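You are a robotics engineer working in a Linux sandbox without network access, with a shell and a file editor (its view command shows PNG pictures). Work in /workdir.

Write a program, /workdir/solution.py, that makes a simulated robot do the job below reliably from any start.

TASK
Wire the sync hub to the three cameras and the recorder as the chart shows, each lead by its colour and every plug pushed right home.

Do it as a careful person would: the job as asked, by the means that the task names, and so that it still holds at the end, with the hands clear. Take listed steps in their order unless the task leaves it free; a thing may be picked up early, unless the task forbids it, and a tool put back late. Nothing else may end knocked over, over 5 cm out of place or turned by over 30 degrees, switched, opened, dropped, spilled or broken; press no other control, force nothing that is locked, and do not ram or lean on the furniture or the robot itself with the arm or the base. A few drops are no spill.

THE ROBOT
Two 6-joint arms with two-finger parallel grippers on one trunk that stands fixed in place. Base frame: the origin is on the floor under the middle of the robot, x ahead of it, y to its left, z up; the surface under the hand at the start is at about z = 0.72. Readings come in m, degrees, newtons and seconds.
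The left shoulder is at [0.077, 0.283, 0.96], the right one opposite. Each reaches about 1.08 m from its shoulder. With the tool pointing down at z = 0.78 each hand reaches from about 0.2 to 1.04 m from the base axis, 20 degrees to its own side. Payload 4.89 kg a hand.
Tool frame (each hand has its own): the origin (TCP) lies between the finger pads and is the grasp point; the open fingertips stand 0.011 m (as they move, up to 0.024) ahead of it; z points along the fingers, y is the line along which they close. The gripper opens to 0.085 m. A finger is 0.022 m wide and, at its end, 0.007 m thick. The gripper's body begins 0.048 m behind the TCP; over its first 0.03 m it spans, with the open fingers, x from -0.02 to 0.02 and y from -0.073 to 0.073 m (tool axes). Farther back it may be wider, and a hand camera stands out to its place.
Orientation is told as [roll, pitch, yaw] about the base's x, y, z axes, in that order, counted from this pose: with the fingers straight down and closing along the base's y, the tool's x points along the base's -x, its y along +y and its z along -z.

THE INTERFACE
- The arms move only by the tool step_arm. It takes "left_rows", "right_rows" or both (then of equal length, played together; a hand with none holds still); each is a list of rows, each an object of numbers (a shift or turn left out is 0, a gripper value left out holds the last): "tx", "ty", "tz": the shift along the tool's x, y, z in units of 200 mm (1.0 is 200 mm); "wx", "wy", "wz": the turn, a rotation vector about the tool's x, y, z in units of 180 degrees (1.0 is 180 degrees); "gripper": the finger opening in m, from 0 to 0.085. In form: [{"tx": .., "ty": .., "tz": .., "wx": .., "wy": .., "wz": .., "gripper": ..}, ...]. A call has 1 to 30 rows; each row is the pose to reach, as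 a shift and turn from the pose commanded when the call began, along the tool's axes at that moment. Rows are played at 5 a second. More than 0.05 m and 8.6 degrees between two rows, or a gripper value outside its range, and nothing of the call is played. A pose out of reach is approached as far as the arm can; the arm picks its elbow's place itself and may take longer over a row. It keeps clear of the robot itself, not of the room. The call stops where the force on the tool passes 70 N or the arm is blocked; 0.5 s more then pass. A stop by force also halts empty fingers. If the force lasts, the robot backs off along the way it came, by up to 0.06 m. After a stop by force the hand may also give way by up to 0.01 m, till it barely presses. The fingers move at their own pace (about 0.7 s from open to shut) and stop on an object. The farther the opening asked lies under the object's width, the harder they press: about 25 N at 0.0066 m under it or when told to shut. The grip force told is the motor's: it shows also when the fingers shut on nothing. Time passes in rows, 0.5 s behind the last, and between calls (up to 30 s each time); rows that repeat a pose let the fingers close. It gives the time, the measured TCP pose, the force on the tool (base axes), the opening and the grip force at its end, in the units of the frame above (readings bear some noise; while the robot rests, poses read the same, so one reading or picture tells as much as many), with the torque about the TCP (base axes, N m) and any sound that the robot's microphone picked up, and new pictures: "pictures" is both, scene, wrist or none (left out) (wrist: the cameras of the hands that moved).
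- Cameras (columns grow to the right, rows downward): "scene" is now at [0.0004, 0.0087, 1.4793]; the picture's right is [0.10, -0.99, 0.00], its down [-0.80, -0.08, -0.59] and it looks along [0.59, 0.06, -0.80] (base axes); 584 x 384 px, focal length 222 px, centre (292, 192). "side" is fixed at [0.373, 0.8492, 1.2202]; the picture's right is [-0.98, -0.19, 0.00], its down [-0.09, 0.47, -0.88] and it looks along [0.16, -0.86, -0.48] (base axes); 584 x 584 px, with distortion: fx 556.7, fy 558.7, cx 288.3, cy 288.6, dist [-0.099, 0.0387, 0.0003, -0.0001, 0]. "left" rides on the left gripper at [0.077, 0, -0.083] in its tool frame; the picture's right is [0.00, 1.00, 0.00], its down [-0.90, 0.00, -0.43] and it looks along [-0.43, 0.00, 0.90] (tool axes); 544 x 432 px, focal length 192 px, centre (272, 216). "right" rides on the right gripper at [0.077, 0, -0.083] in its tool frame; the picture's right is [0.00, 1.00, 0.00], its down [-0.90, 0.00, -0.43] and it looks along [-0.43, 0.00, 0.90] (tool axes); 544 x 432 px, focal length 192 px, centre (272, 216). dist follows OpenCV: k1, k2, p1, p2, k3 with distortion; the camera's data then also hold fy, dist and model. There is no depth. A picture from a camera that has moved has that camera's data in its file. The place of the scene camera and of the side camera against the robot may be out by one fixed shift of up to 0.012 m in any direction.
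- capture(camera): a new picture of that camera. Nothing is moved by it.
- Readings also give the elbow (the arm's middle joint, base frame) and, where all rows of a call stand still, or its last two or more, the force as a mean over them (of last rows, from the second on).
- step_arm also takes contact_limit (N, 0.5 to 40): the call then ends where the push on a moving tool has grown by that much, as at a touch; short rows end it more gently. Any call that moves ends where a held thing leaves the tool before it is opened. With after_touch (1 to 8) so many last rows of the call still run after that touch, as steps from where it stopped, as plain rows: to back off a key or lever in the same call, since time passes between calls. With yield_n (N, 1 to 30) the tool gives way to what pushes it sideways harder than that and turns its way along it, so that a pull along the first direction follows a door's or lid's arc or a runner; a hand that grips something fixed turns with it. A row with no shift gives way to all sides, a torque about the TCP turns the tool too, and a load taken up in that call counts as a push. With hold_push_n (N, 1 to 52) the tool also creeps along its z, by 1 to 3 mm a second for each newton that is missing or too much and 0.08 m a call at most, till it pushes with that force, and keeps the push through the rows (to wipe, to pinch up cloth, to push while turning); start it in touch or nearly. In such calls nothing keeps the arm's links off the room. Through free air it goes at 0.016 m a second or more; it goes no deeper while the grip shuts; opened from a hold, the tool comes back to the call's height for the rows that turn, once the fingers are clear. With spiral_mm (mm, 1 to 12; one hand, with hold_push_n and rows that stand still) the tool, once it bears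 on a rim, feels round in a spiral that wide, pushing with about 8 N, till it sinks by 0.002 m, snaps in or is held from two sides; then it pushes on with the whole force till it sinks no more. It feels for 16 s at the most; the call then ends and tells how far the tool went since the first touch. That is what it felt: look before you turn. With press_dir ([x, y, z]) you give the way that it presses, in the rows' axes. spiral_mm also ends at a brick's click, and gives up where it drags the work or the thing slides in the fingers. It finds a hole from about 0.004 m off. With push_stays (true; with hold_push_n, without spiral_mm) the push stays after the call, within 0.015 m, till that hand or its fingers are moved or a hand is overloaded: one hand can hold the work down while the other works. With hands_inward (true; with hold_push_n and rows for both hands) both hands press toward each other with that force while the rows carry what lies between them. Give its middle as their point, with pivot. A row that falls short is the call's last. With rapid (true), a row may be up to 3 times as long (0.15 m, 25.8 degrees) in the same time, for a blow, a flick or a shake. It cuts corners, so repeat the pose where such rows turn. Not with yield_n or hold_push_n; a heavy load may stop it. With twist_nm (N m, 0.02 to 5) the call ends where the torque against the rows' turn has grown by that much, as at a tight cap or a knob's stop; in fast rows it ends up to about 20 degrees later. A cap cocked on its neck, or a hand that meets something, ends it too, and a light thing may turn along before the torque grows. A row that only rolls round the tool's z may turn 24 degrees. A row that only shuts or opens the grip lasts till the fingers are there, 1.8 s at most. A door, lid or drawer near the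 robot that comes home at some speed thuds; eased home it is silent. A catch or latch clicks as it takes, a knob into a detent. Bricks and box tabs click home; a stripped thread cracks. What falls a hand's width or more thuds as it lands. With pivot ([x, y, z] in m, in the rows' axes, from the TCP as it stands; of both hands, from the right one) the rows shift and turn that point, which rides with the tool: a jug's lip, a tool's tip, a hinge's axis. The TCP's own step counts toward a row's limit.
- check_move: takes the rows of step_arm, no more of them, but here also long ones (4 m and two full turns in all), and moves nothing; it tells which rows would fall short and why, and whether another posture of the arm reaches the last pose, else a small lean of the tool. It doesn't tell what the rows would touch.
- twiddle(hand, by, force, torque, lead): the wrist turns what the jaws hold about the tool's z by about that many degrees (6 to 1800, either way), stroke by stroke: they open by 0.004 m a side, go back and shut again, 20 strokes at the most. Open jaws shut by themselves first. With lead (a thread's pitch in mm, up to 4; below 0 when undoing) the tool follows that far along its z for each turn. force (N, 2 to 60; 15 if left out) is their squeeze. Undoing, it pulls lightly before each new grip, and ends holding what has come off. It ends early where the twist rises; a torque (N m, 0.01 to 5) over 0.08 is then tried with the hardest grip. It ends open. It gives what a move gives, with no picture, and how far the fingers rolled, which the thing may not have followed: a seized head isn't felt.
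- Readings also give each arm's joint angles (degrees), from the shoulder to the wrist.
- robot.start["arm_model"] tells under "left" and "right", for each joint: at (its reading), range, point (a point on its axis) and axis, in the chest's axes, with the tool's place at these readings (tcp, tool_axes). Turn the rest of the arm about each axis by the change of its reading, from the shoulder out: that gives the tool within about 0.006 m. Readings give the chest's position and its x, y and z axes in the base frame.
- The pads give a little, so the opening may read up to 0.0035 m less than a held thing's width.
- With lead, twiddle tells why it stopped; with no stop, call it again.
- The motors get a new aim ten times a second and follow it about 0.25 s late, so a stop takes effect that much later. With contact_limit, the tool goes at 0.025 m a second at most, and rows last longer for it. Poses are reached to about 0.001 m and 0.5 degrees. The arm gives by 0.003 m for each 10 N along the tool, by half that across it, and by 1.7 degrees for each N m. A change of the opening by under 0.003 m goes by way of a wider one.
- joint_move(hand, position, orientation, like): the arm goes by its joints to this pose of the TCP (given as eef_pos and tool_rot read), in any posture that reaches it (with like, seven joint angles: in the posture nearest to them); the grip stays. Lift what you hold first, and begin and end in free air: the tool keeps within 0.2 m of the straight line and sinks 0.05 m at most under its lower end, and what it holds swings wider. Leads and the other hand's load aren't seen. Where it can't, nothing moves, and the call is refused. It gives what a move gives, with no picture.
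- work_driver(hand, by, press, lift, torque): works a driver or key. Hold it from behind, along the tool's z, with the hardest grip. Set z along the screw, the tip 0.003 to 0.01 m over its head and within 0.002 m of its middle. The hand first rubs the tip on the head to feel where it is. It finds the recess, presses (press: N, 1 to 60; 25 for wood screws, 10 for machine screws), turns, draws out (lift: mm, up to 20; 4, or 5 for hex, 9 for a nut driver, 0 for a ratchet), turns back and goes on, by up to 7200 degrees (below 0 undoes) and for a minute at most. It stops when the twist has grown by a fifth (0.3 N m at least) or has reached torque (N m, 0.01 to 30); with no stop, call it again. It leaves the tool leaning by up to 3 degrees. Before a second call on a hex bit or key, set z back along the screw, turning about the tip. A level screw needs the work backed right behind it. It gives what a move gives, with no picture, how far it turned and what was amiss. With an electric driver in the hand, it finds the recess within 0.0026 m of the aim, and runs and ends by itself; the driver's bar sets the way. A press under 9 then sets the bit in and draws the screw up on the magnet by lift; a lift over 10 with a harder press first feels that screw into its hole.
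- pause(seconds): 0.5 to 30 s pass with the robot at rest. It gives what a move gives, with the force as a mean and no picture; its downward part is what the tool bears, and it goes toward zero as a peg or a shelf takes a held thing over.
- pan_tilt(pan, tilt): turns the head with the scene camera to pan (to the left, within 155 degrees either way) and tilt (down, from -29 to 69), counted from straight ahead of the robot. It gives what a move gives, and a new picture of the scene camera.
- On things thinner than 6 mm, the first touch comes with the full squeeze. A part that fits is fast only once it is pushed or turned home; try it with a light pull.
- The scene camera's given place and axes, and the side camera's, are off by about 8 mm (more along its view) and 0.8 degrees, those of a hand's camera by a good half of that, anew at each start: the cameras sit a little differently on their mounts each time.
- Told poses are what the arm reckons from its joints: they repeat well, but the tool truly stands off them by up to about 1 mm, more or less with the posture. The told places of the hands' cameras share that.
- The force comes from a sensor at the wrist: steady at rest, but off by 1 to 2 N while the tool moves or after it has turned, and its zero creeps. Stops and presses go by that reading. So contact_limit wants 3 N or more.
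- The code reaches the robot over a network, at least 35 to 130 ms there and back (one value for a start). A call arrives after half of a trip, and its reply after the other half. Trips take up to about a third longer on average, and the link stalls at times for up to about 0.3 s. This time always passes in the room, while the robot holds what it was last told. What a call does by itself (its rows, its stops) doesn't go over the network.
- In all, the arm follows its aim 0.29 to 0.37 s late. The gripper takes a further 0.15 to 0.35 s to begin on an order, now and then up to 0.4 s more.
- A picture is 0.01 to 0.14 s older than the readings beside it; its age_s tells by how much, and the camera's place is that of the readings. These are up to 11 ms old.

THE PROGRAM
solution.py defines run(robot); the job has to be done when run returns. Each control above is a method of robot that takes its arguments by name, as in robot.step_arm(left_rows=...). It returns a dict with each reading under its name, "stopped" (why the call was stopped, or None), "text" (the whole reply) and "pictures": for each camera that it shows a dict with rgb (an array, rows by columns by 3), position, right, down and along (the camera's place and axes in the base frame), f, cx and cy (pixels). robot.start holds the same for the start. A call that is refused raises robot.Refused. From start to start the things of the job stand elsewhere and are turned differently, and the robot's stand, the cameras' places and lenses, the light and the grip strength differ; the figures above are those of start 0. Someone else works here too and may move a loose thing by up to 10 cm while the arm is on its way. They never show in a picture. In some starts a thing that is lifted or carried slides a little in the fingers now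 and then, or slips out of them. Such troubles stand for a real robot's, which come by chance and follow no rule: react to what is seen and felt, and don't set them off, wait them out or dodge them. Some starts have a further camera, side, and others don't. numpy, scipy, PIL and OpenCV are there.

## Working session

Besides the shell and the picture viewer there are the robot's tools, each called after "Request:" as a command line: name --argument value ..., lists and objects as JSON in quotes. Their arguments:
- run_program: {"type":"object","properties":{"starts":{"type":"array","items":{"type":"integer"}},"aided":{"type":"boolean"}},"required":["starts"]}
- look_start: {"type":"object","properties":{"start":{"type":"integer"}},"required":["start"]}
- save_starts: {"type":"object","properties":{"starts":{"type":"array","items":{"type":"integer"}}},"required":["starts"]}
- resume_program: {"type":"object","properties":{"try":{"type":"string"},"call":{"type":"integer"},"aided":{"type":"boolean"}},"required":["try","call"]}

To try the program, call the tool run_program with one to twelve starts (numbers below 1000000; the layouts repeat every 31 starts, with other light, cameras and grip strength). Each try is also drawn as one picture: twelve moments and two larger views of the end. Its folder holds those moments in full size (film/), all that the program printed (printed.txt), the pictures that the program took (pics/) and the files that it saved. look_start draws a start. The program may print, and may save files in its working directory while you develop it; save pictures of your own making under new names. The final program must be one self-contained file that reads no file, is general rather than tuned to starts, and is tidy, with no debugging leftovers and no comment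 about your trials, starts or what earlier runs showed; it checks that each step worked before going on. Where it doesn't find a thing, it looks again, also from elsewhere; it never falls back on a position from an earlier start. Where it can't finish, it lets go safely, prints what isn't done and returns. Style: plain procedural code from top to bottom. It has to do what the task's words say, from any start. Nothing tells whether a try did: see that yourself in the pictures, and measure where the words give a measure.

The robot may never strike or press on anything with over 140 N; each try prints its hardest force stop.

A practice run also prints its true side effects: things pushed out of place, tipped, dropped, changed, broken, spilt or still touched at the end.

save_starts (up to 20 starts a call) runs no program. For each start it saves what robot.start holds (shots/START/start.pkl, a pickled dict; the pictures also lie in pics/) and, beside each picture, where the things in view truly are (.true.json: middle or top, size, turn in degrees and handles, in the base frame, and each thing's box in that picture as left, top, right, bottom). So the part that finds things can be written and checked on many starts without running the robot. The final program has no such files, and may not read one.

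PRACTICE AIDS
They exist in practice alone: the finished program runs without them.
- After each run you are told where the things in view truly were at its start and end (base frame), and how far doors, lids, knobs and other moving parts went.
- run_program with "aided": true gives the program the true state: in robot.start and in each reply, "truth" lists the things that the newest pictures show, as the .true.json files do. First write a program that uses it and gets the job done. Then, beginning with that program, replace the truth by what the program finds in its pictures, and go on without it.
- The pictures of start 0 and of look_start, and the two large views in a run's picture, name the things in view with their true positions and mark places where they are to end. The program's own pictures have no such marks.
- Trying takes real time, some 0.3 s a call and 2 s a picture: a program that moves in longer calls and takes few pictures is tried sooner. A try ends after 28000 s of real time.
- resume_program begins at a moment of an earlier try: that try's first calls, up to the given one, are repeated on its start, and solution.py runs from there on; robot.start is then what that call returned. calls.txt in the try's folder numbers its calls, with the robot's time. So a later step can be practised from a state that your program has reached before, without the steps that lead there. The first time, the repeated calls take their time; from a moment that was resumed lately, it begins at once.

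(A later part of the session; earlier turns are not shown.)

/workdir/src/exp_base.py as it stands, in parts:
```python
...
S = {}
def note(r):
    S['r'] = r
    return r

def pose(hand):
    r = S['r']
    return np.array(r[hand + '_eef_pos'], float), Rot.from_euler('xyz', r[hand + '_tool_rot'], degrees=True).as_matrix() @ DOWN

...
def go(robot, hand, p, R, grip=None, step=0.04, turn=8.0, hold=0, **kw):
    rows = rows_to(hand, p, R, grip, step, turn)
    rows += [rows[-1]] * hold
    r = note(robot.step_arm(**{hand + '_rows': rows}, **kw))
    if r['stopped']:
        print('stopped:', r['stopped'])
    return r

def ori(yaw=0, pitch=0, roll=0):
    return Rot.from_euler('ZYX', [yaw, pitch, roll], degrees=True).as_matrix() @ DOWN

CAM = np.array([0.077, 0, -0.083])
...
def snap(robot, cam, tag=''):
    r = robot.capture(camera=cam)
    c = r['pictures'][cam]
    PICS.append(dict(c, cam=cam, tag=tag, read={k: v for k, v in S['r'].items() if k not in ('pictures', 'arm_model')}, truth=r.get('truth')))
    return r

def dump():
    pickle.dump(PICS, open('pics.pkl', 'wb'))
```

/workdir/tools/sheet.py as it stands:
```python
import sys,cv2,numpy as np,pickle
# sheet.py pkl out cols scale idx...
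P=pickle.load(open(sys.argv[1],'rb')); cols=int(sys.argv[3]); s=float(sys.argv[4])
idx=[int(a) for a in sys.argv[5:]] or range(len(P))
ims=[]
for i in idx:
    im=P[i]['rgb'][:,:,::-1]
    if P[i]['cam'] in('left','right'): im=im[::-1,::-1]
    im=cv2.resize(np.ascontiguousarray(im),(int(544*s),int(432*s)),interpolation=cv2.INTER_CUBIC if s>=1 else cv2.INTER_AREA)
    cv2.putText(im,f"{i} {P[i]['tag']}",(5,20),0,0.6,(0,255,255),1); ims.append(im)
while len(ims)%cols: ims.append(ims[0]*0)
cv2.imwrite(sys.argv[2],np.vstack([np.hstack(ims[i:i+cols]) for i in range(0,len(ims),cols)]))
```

View /workdir/v/a.png

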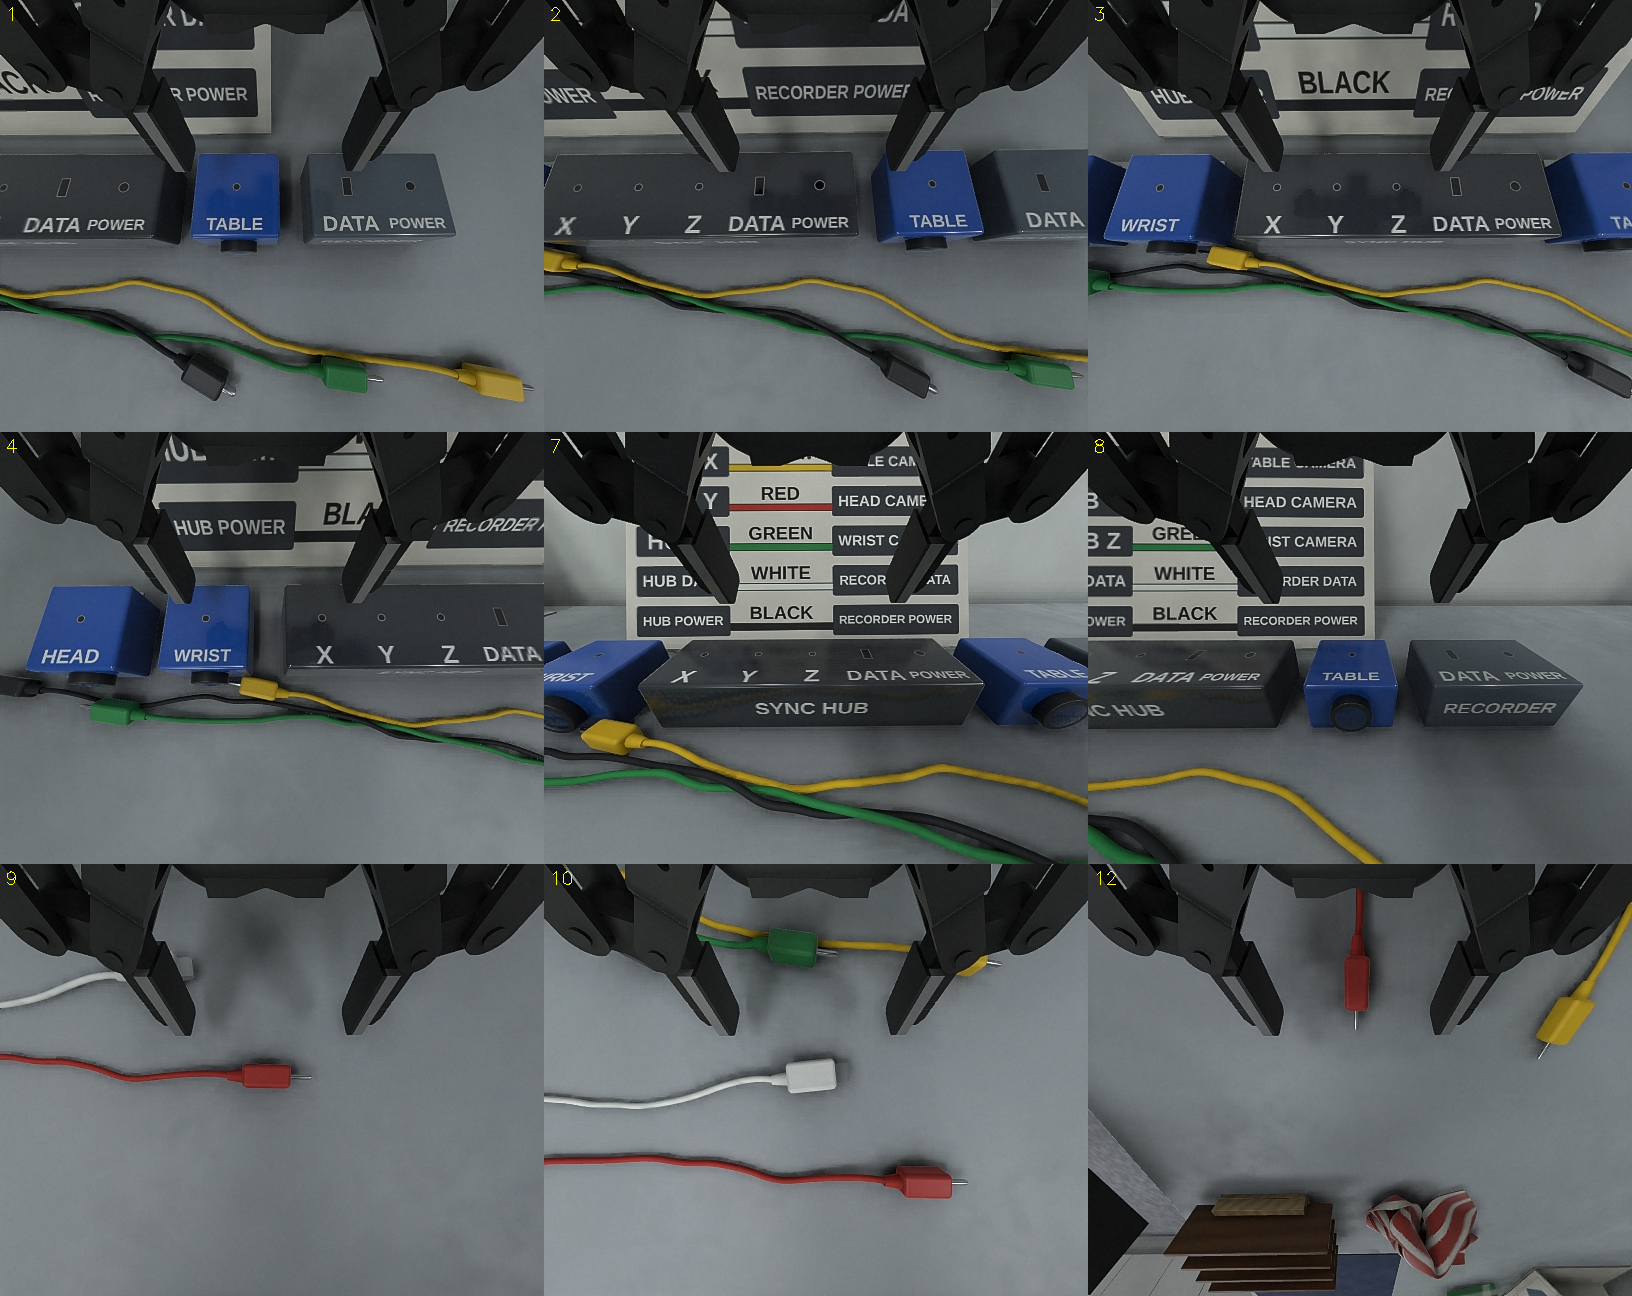

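```bash
cd /workdir; cat > tools/ba0.py <<'E'
import pickle,cv2,numpy as np
from scipy.optimize import least_squares
from scipy.spatial.transform import Rotation as Rot
np.set_printoptions(precision=4,suppress=True,linewidth=150)
P=pickle.load(open('runs/003_start0/pics.pkl','rb'))[:9]
def cam(c,x):
    R=np.c_[c['right'],c['down'],c['along']]
    return c['position']+R@x[:3],R@Rot.from_rotvec(x[3:6]).as_matrix()
def rays(c,x,uv):
    p,R=cam(c,x); n=(uv-[c['cx']-.5,c['cy']-.5])/(c['f']*(1+x[6])); n=n*(1+x[7]*(n**2).sum(1))[:,None]
    d=np.c_[n,np.ones(len(uv))]@R.T
    return p,d/np.linalg.norm(d,axis=1)[:,None]
sift=cv2.SIFT_create(contrastThreshold=0.02,enable_precise_upscale=True)
F=[]
for c in P:
    g=cv2.cvtColor(c['rgb'],cv2.COLOR_RGB2GRAY)
    k,d=sift.detectAndCompute(g,None); F.append((np.array([a.pt for a in k]),d,np.array([a.size for a in k])))
M=[]
def epi(i,j,a,b,x):
    p,d=rays(P[i],x,a);q,e=rays(P[j],x,b);n=np.cross(d,e);nn=np.linalg.norm(n,axis=1)
    t=q-p;t/=np.linalg.norm(t)
    return n@t/np.sqrt((np.cross(t,d)**2).sum(1)+(np.cross(t,e)**2).sum(1))*192
for i in range(len(P)):
    for j in range(i):
        m=cv2.BFMatcher().knnMatch(F[i][1],F[j][1],k=2)
        m=[a for a,b in m if a.distance<0.7*b.distance and F[i][2][a.queryIdx]<6]
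        a=F[i][0][[k.queryIdx for k in m]];b=F[j][0][[k.trainIdx for k in m]]
        ok=(np.linalg.norm(a-b,axis=1)>3)&(abs(epi(i,j,a,b,np.zeros(8)))<7)
        if ok.sum()>3: M.append((i,j,a[ok],b[ok]))
print([(i,j,len(a)) for i,j,a,b in M])
for n in (8,6):
    f=lambda x:np.concatenate([epi(*m,np.r_[x,np.zeros(8-n)]) for m in M])
    r=least_squares(f,np.zeros(n),loss='cauchy',f_scale=2);r=least_squares(f,r.x,loss='cauchy',f_scale=0.3)
    print(r.x,np.median(abs(r.fun)))
x=np.r_[r.x,0,0]
def proj(c,X):
    p,R=cam(c,x);d=(X-p)@R;return d[...,:2]/d[...,2:]*c['f']+[c['cx']-.5,c['cy']-.5]
def tri(obs):
    A=0;b=0
    for i,u,v in obs:
        p,d=rays(P[i],x,np.array([[543-u%544,431-v%432]],float));Q=np.eye(3)-d.T@d;A=A+Q;b=b+Q@p
    return np.linalg.solve(A,b)
print('TABLE',tri([(1,236,186.5),(2,932,184),(8,1352,654)]))
print('X',tri([(2,577,187.5),(3,1277,187),(4,322,617),(7,704,654)]))
print('POW',tri([(1,123.5,187),(2,819.5,185),(3,1515,186),(7,920,653)]))
print('RPOW',tri([(1,409.5,186),(8,1509,654)]))
print('chart BR',tri([(1,271,132),(3,1575,131)]))
pts=[]
for i,j,a,b in M:
    ok=abs(epi(i,j,a,b,x))<0.3
    for u,v in zip(a[ok],b[ok]): pts.append(tri([(i,543-u[0],431-u[1]),(j,543-v[0],431-v[1])]))
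pts=np.array(pts);c=pts[(pts[:,0]>0.77)&(pts[:,0]<1)&(pts[:,2]>0.72)]
print(c[np.argsort(c[:,2])][::6][:,[0,2]].T)
t=pts[(pts[:,0]>0.69)&(pts[:,0]<0.75)&(abs(pts[:,2]-.76)<0.01)];t=t[np.argsort(t[:,1])];print(t[::3,1:].T)
# ortho views
out=[]
for i in (1,2,3,4):
    X,Y=np.meshgrid(np.arange(0.77,0.67,-0.00033333),np.arange(0.33,-0.27,-0.00033333),indexing='ij')
    uv=proj(P[i],np.dstack([X,Y,X*0+0.76])).astype('f4');out.append(cv2.remap(P[i]['rgb'],uv,None,cv2.INTER_CUBIC))
cv2.imwrite('v/a.png',np.vstack(out)[:,:,::-1])
P=pickle.load(open('runs/003_start0/pics.pkl','rb'));out=[]
for i,c in ((9,(0.437,-0.277)),(10,(0.505,-0.204)),(11,(0.587,-0.094)),(12,(0.437,-0.277))):
    X,Y=np.meshgrid(c[0]-np.arange(-200,200)*1e-4,c[1]-np.arange(-400,400)*1e-4,indexing='ij')
    uv=proj(P[i],np.dstack([X,Y,X*0+0.734])).astype('f4');out.append(cv2.remap(P[i]['rgb'],uv,None,cv2.INTER_CUBIC))
cv2.imwrite('v/b.png',np.vstack([np.hstack(out[:2]),np.hstack(out[2:])])[:,:,::-1])
E
python3 tools/ba0.py
```

```text
[(1, 0, 17), (2, 0, 12), (2, 1, 64), (3, 0, 9), (3, 1, 19), (3, 2, 33), (4, 1, 17), (4, 2, 18), (4, 3, 48), (5, 0, 9), (5, 1, 9), (5, 2, 4), (5, 3, 42), (5, 4, 42), (6, 0, 17), (6, 1, 15), (6, 2, 55), (6, 3, 24), (6, 4, 7), (6, 5, 20), (7, 0, 10), (7, 2, 5), (7, 3, 25), (7, 4, 9), (7, 5, 9), (7, 6, 15), (8, 0, 22), (8, 2, 6), (8, 3, 24), (8, 4, 8), (8, 5, 11), (8, 6, 25), (8, 7, 96)]
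[-0.0007 -0.0032  0.0088  0.0009 -0.006   0.0047  0.0009 -0.0004] 0.17266736990146717
[-0.0007 -0.0032  0.009   0.001  -0.0061  0.0046] 0.1727360417392918
TABLE [ 0.7158 -0.1158  0.7627]
X [0.7155 0.1372 0.7626]
POW [ 0.716  -0.0349  0.7621]
RPOW [ 0.7165 -0.2422  0.7622]
chart BR [ 0.7926 -0.1414  0.7257]
[[0.7999 0.804  0.8072 0.8054 0.8076 0.8072 0.809  0.806  0.8087 0.8052 0.8051 0.8094 0.8089 0.8081 0.8085 0.809  0.8081 0.8081 0.8064 0.811  0.8107
  0.8047 0.8099 0.8125 0.8115 0.8118 0.8121 0.8124 0.8111 0.8141 0.8152 0.815  0.8153 0.8148 0.814  0.8142 0.8138 0.8247 0.8292 0.8321 0.8297 0.8335
  0.8327 0.8371 0.8395 0.84   0.8566 0.8599 0.8628 0.8806 0.8816 0.8159]
 [0.7395 0.7533 0.7538 0.7543 0.7544 0.7547 0.755  0.7552 0.7554 0.7555 0.7562 0.757  0.7574 0.7576 0.7578 0.7579 0.7581 0.7582 0.7589 0.7605 0.7608
  0.761  0.7613 0.7628 0.7629 0.7631 0.7632 0.7634 0.7635 0.7655 0.7679 0.7681 0.7682 0.7683 0.7683 0.7684 0.7687 0.7819 0.7903 0.7952 0.7957 0.8002
  0.8003 0.8053 0.8106 0.8108 0.8406 0.8437 0.8499 0.8807 0.8822 0.8992]]
[[-0.2116 -0.1964 -0.1787 -0.1295 -0.0998 -0.0351 -0.006   0.0486  0.0491  0.0947  0.1374  0.2055  0.2272]
 [ 0.7618  0.7611  0.7613  0.7634  0.762   0.7616  0.7623  0.7619  0.7626  0.7615  0.7625  0.7622  0.7625]]
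```

View /workdir/v/a.png

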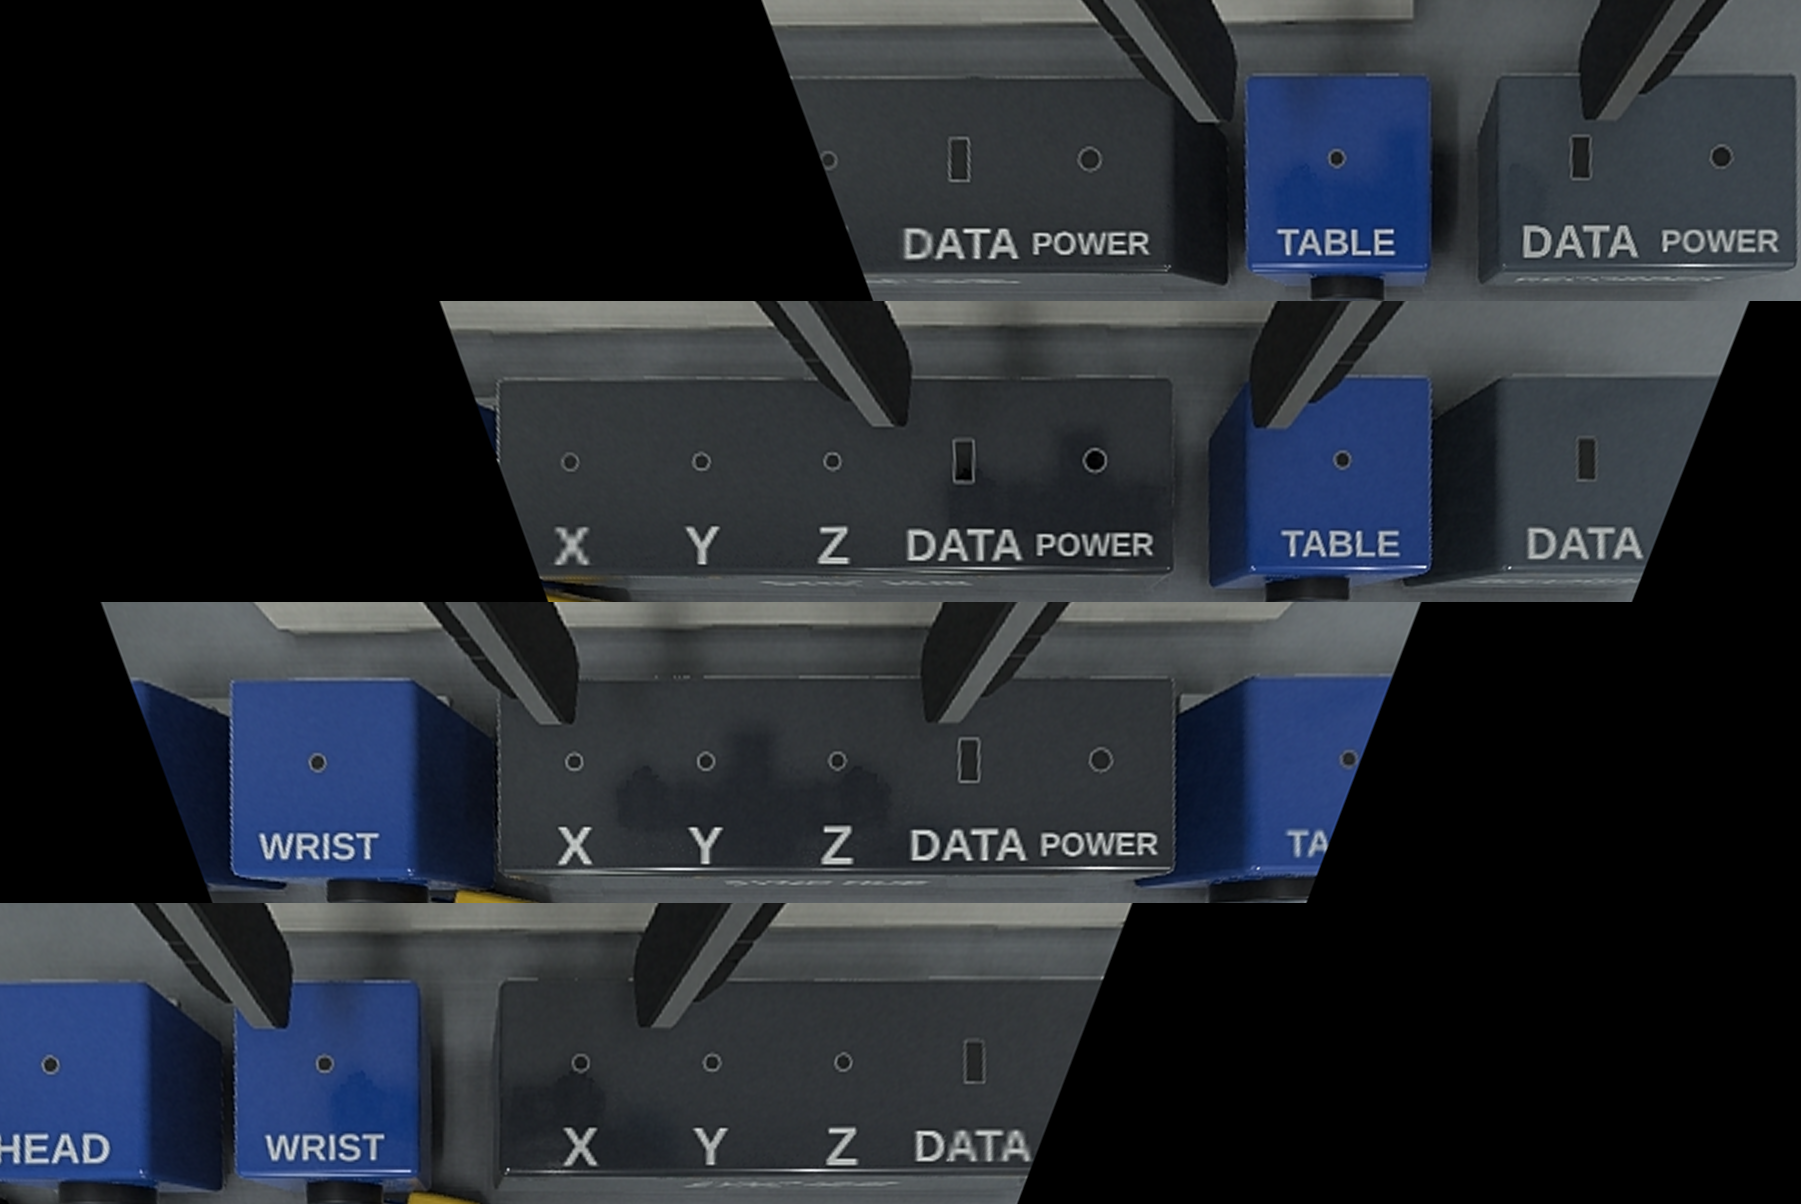

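View /workdir/v/b.png

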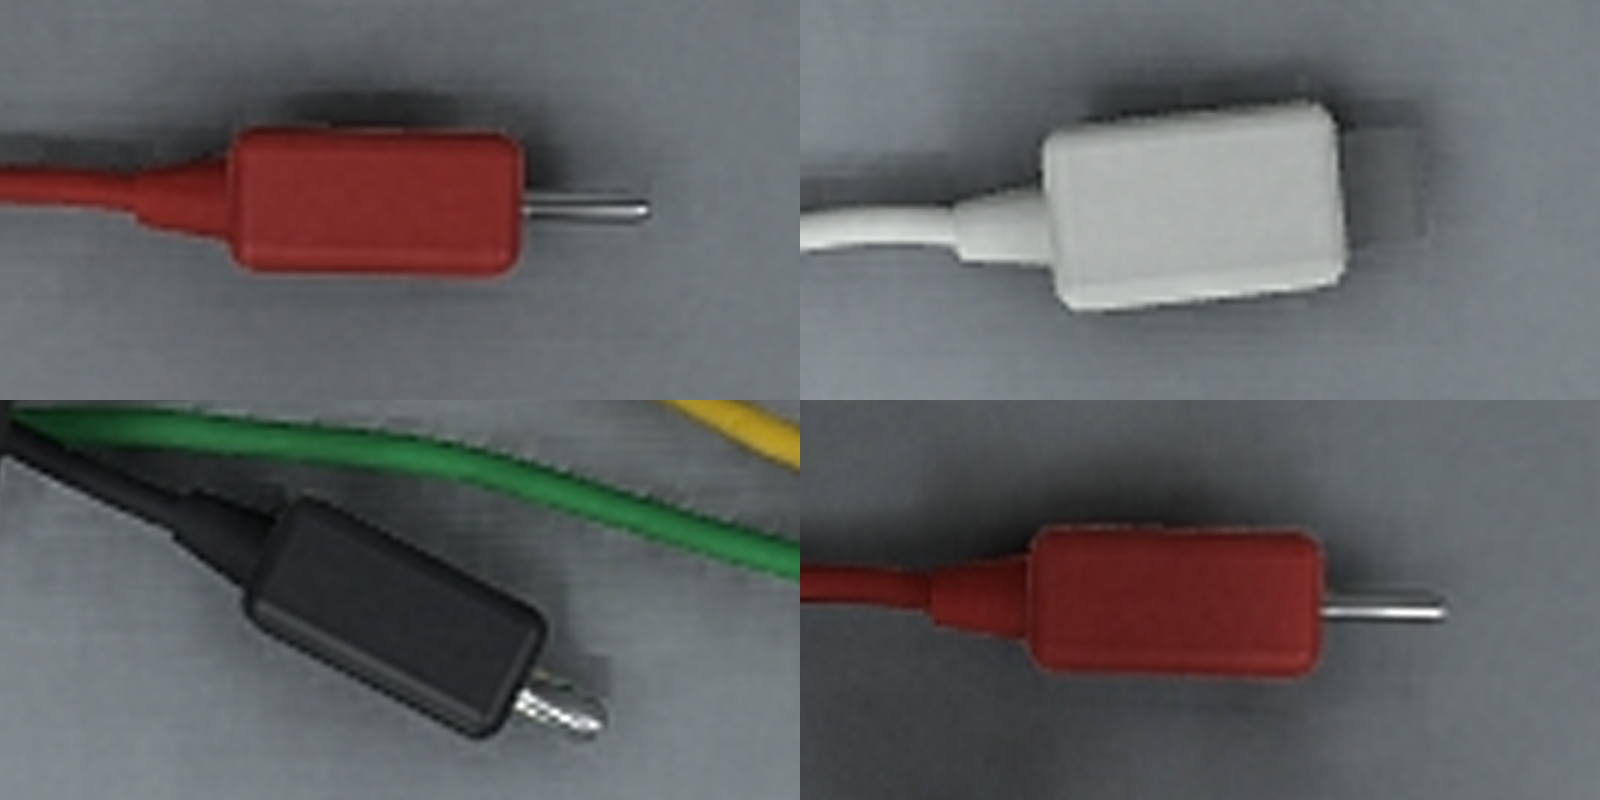

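```bash
cd /workdir
cat > src/e2.py <<'E'

TH = np.radians(55)
UP_T = np.array([np.sin(TH), 0, -np.cos(TH)]); PIN_T = np.array([np.cos(TH), 0, np.sin(TH)])
HOLD = np.array([-0.011, 0, 0.0243]) + 0.006 * UP_T - 0.003 * PIN_T
def frame(pin, up):
    pin = np.array(pin, float); up = np.array(up, float)
    return np.c_[pin, np.cross(up, pin), up] @ np.c_[PIN_T, np.cross(UP_T, PIN_T), UP_T].T
def show(tag, hand):
    r = S['r']; p, R = pose(hand)
    extra = {k: v for k, v in r.items() if not k.startswith(('left', 'right', 'chest', 'head', 'text', 'pict', 'truth', 'time')) and v}
    print(tag, r['time'], np.round(p + R @ HOLD, 4), r[hand + '_tool_rot'], r[hand + '_contact_force'], r[hand + '_ft_torque'], r[hand + '_grip_width'], r[hand + '_grip_force'], extra)
def goto(robot, hand, c, R, **kw):
    return go(robot, hand, np.array(c) - R @ HOLD, R, **kw)
def tr(r, name):
    return [(t['centre'], t['yaw'], t['tilt']) for t in r['truth'] if t['name'] == name]
def run(robot):
    note(robot.start)
    hand = 'right'
    R = ori(-90, -40)
    go(robot, 'left', np.array([0.70, 0.25, 0.86]) - R @ CAM, R)
    yaw = np.radians(178); d = np.array([-np.sin(yaw), np.cos(yaw), 0]); c = np.array([0.437, -0.277, 0.7275]) - 0.002 * d
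    R = frame(d, [0, 0, 1])
    goto(robot, hand, c + [0, 0, 0.04], R, grip=0.035, hold=1); snap(robot, hand, 'above')
    goto(robot, hand, c, R, step=0.01, hold=1); show('down', hand)
    goto(robot, hand, c, R, grip=0.0, hold=5); show('shut', hand); print(tr(snap(robot, hand, 'shut'), 'red plug')); snap(robot, 'side')
    goto(robot, hand, c + [0, 0.05, 0.12], R); show('up', hand)
    R = frame([0, 0, -1], [-1, 0, 0]); sock = np.array([0.7156, 0.0942, 0.762])
    goto(robot, hand, sock + [-0.05, 0, 0.10], R); show('over', hand)
    for i in range(2):
        goto(robot, hand, sock + [0, 0, 0.029 + 0.006], R, hold=2); show('hover', hand)
    print(tr(snap(robot, hand, 'hover'), 'red plug')); snap(robot, 'left'); snap(robot, 'side')
    dn = lambda mm, n=1, hold=2: [dict(zip(('tx', 'ty', 'tz'), map(float, PIN_T * mm * min(i + 1, n) / n / 200))) for i in range(n + hold)]
    for i in range(14):
        note(robot.step_arm(right_rows=dn(2))); show('step', hand)
        if S['r']['right_contact_force'][2] > 30: break
    print(tr(snap(robot, hand, 'in'), 'red plug')); snap(robot, 'left')
    for i in range(7):
        note(robot.step_arm(right_rows=dn(-2))); show('back', hand)
    print(tr(snap(robot, hand, 'back'), 'red plug'))
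    dump()
E
cat src/exp_base.py src/e2.py > solution.py
```

```text
(no output)
```

Request:
run_program --starts '[0]' --aided true

```text
start 0: the program ran to its end; ended at 31 s after 25 calls; force stops 0; side effects: sync red b is still touched; sync red is still touched; picture: runs/004_start0/film.png
truly, at the start (base frame, m): red sync lead middle [0.446, -0.028, 0.723]; red plug middle [0.437, 0.22, 0.727], turned 8.0 degrees; red plug middle [0.437, -0.277, 0.727], turned 178.0 degrees; white sync lead middle [0.478, 0.041, 0.723]; white plug middle [0.455, 0.286, 0.727], turned 5.0 degrees; white plug middle [0.505, -0.204, 0.727], turned -174.0 degrees; yellow sync lead middle [0.628, -0.058, 0.723]; yellow plug middle [0.67, 0.185, 0.727], turned -12.0 degrees; yellow plug middle [0.581, -0.301, 0.727], turned 171.0 degrees; black sync lead middle [0.644, 0.143, 0.724]; black plug middle [0.672, 0.387, 0.727], turned -9.0 degrees; black plug middle [0.587, -0.094, 0.728], turned 153.0 degrees; green sync lead middle [0.626, 0.05, 0.724]; green plug middle [0.652, 0.298, 0.73], turned -9.0 degrees; green plug middle [0.586, -0.195, 0.727], turned 173.0 degrees; round bubble level middle [0.525, 0.447, 0.729], turned 0.0 degrees
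truly, at the end (base frame, m): red sync lead middle [0.572, 0.151, 0.79]; red plug middle [0.391, 0.242, 0.727], turned -59.0 degrees; red plug middle [0.715, 0.092, 0.807], turned 90.0 degrees; white sync lead middle [0.479, 0.041, 0.723]; white plug middle [0.455, 0.286, 0.727], turned 5.0 degrees; white plug middle [0.505, -0.204, 0.727], turned -174.0 degrees; yellow sync lead middle [0.628, -0.058, 0.723]; yellow plug middle [0.67, 0.185, 0.727], turned -12.0 degrees; yellow plug middle [0.581, -0.301, 0.727], turned 171.0 degrees; black sync lead middle [0.644, 0.143, 0.724]; black plug middle [0.672, 0.387, 0.727], turned -9.0 degrees; black plug middle [0.587, -0.094, 0.728], turned 153.0 degrees; green sync lead middle [0.626, 0.05, 0.724]; green plug middle [0.652, 0.298, 0.73], turned -9.0 degrees; green plug middle [0.586, -0.195, 0.727], turned 173.0 degrees; wiring chart middle [0.887, 0.068, 0.853], turned -90.0 degrees
down 8.9 [ 0.437  -0.2748  0.727 ] [-0.2, 54.9, 87.9] [-1.8, -0.6, 2.6] [0.22, -0.07, 0.18] 0.0348 0.1 {}
shut 10.8 [ 0.4369 -0.2747  0.7272] [0.7, 55.0, 88.6] [-1.5, -0.4, 2.6] [0.2, -0.06, 0.17] 0.0151 24.6 {}
[([0.437, 0.22, 0.727], 8.0, 90), ([0.436, -0.277, 0.728], 178.0, 90)]
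up 12.5 [ 0.4367 -0.2258  0.8484] [0.0, 55.0, 87.6] [-1.9, -1.4, 1.9] [0.23, -0.1, 0.2] 0.0151 25.3 {}
over 16.3 [0.6655 0.0953 0.8623] [-0.1, -35.0, 0.2] [0.5, -0.4, -2.3] [0.0, -0.14, 0.04] 0.0148 25.3 {}
hover 18.0 [0.7144 0.0936 0.8071] [4.0, -34.9, -0.3] [-9.2, -15.6, 18.2] [1.84, 0.24, 1.2] 0.0148 25.0 {}
hover 19.3 [0.7149 0.094  0.8033] [2.2, -34.9, -0.2] [-12.4, -24.2, 29.4] [2.84, 0.59, 1.85] 0.0148 24.8 {}
[([0.393, 0.241, 0.727], -48.0, 90), ([0.715, 0.093, 0.801], 91.0, 2)]
step 20.9 [0.7153 0.0942 0.8023] [2.5, -34.8, -0.3] [-13.4, -24.9, 31.2] [3.0, 0.61, 1.9] 0.0148 24.4 {}
[([0.392, 0.242, 0.727], -44.0, 90), ([0.715, 0.093, 0.8], 91.0, 2)]
back 22.5 [0.7151 0.0938 0.8029] [2.3, -34.8, -0.3] [-12.4, -24.6, 29.7] [2.92, 0.66, 1.82] 0.0148 25.0 {}
back 23.8 [0.7152 0.0937 0.8039] [2.1, -34.8, -0.2] [-12.7, -24.4, 28.0] [2.86, 0.6, 1.85] 0.0148 25.4 {}
back 25.1 [0.7149 0.0935 0.8046] [1.9, -34.8, -0.2] [-11.5, -23.5, 26.5] [2.74, 0.62, 1.75] 0.0148 24.8 {}
back 26.5 [0.7154 0.0938 0.8054] [1.8, -34.8, -0.1] [-11.5, -24.3, 24.8] [2.72, 0.54, 1.81] 0.0148 25.2 {}
back 27.8 [0.7154 0.094  0.8069] [1.6, -34.9, 0.1] [-11.0, -24.3, 22.8] [2.63, 0.51, 1.82] 0.0148 24.7 {}
back 29.1 [0.7152 0.0936 0.8078] [1.4, -34.9, 0.1] [-9.9, -23.9, 20.9] [2.53, 0.48, 1.75] 0.0148 24.9 {}
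back 30.4 [0.7152 0.0935 0.8088] [1.2, -34.9, 0.1] [-9.3, -23.8, 19.5] [2.42, 0.44, 1.73] 0.0148 24.8 {}
[([0.391, 0.242, 0.727], -59.0, 90), ([0.715, 0.092, 0.807], 90.0, 1)]
```

```bash
cd /workdir; python3 tools/sheet.py runs/004_start0/pics.pkl v/a.png 3 1 0 1 2 3 4 5
```

```text
(no output)
```

View /workdir/v/a.png

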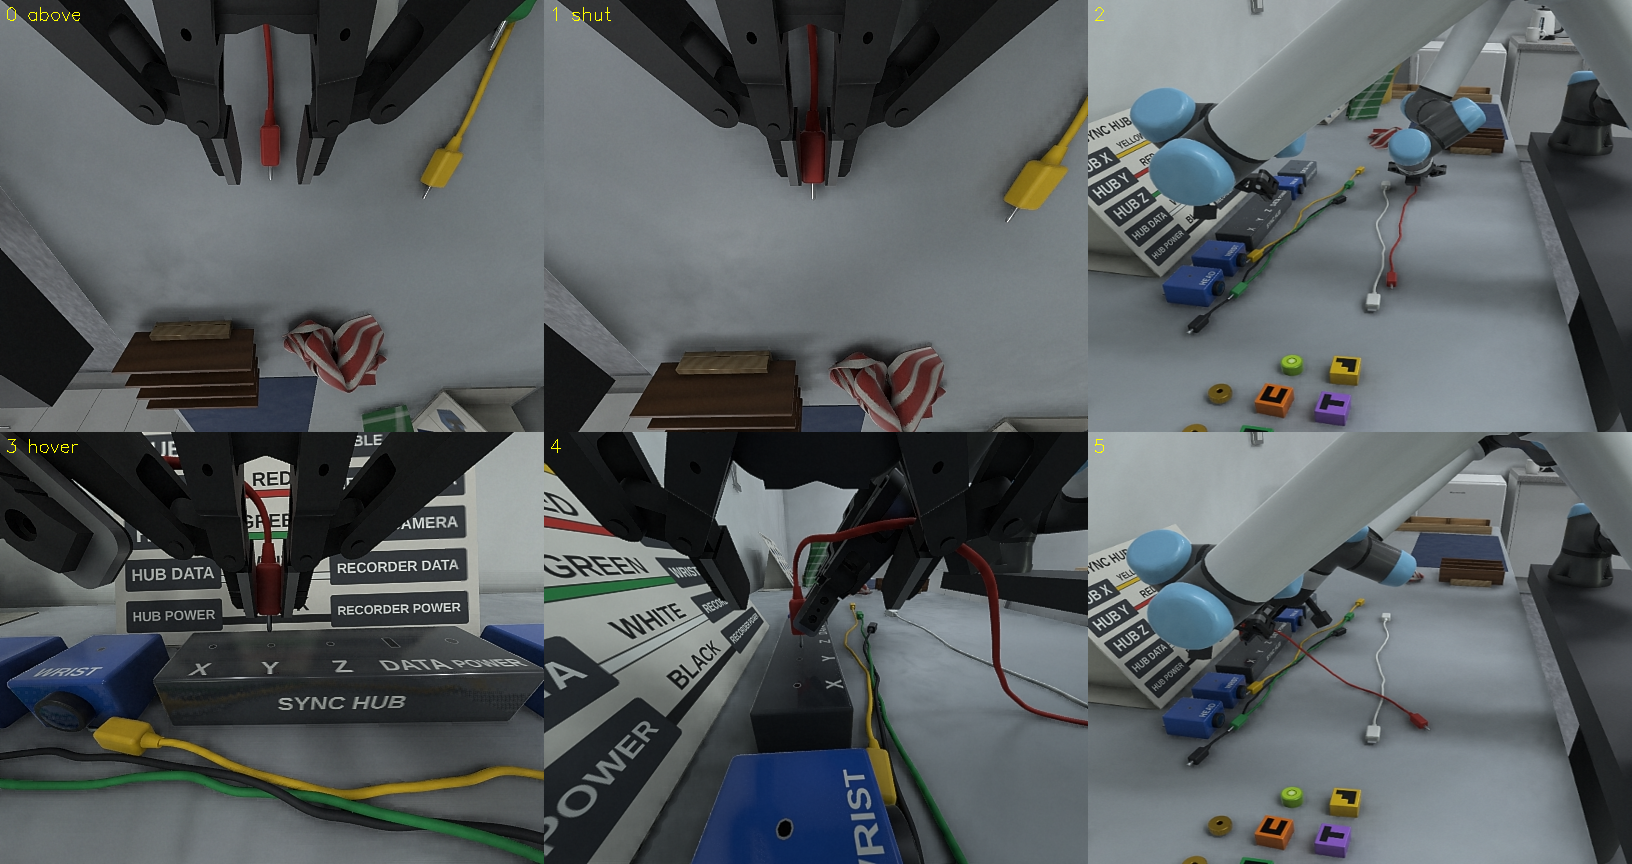

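```bash
cd /workdir; python3 - <<'E'
s=open('src/e2.py').read()
head=s[:s.index('def run')]
open('src/e_common.py','w').write(head)
open('src/e3.py','w').write('''
def run(robot):
    note(robot.start)
    print(os.getcwd(), time.time(), os.cpu_count())
    var = 0 if abs(robot.start['pictures']['scene']['f'] - 222.3) < 0.01 else 1 + int(robot.start['pictures']['scene']['f'] * 10) % 3
    off = [[0, 0, 0], [0, 0.0015, 0], [0.003, 0.0, 0], [-0.0015, -0.002, 0]][var]
    print('variant', var)
    hand = 'right'
    R = ori(-90, -40)
    go(robot, 'left', np.array([0.70, 0.30, 0.86]) - R @ CAM, R)
    yaw = np.radians(178); d = np.array([-np.sin(yaw), np.cos(yaw), 0]); c = np.array([0.437, -0.277, 0.7275]) - 0.002 * d
    R = frame(d, [0, 0, 1])
    goto(robot, hand, c + [0, 0, 0.03], R, grip=0.035)
    goto(robot, hand, c, R, step=0.01); show('down', hand)
    note(robot.step_arm(right_rows=[dict(gripper=0.0)])); show('shut', hand)
    goto(robot, hand, c + [0, 0.05, 0.12], R); show('up', hand)
    R = frame([0, 0, -1], [-1, 0, 0]); sock = np.array([0.7156, 0.0942, 0.762]) + off
    goto(robot, hand, sock + [-0.02, 0, 0.07], R); show('over', hand)
    goto(robot, hand, sock + [0, 0, 0.029 + 0.004], R, hold=2); show('hover', hand)
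    print(tr(snap(robot, hand, 'hover'), 'red plug')); snap(robot, 'left')
    dn = lambda mm, n=1, hold=1: [dict(zip(('tx', 'ty', 'tz'), map(float, PIN_T * mm * min(i + 1, n) / n / 200))) for i in range(n + hold)]
    if var < 2:
        for i in range(13):
            note(robot.step_arm(right_rows=dn(2))); show('step', hand)
            if S['r']['right_contact_force'][2] > 25: break
    else:
        note(robot.step_arm(right_rows=dn(12, 6, 0), contact_limit=4)); show('touch', hand)
        r = note(robot.step_arm(right_rows=dn(0, 1, 2), hold_push_n=20, spiral_mm=4, press_dir=[float(a) for a in PIN_T])); show('spiral', hand)
    print(tr(snap(robot, hand, 'in'), 'red plug')); snap(robot, 'left')
    for i in range(7):
        note(robot.step_arm(right_rows=dn(-2))); show('back', hand)
    print(tr(snap(robot, hand, 'back'), 'red plug'))
    print(time.time())
    dump()
''')
E
cat src/exp_base.py src/e_common.py src/e3.py > solution.py
```

```text
(no output)
```

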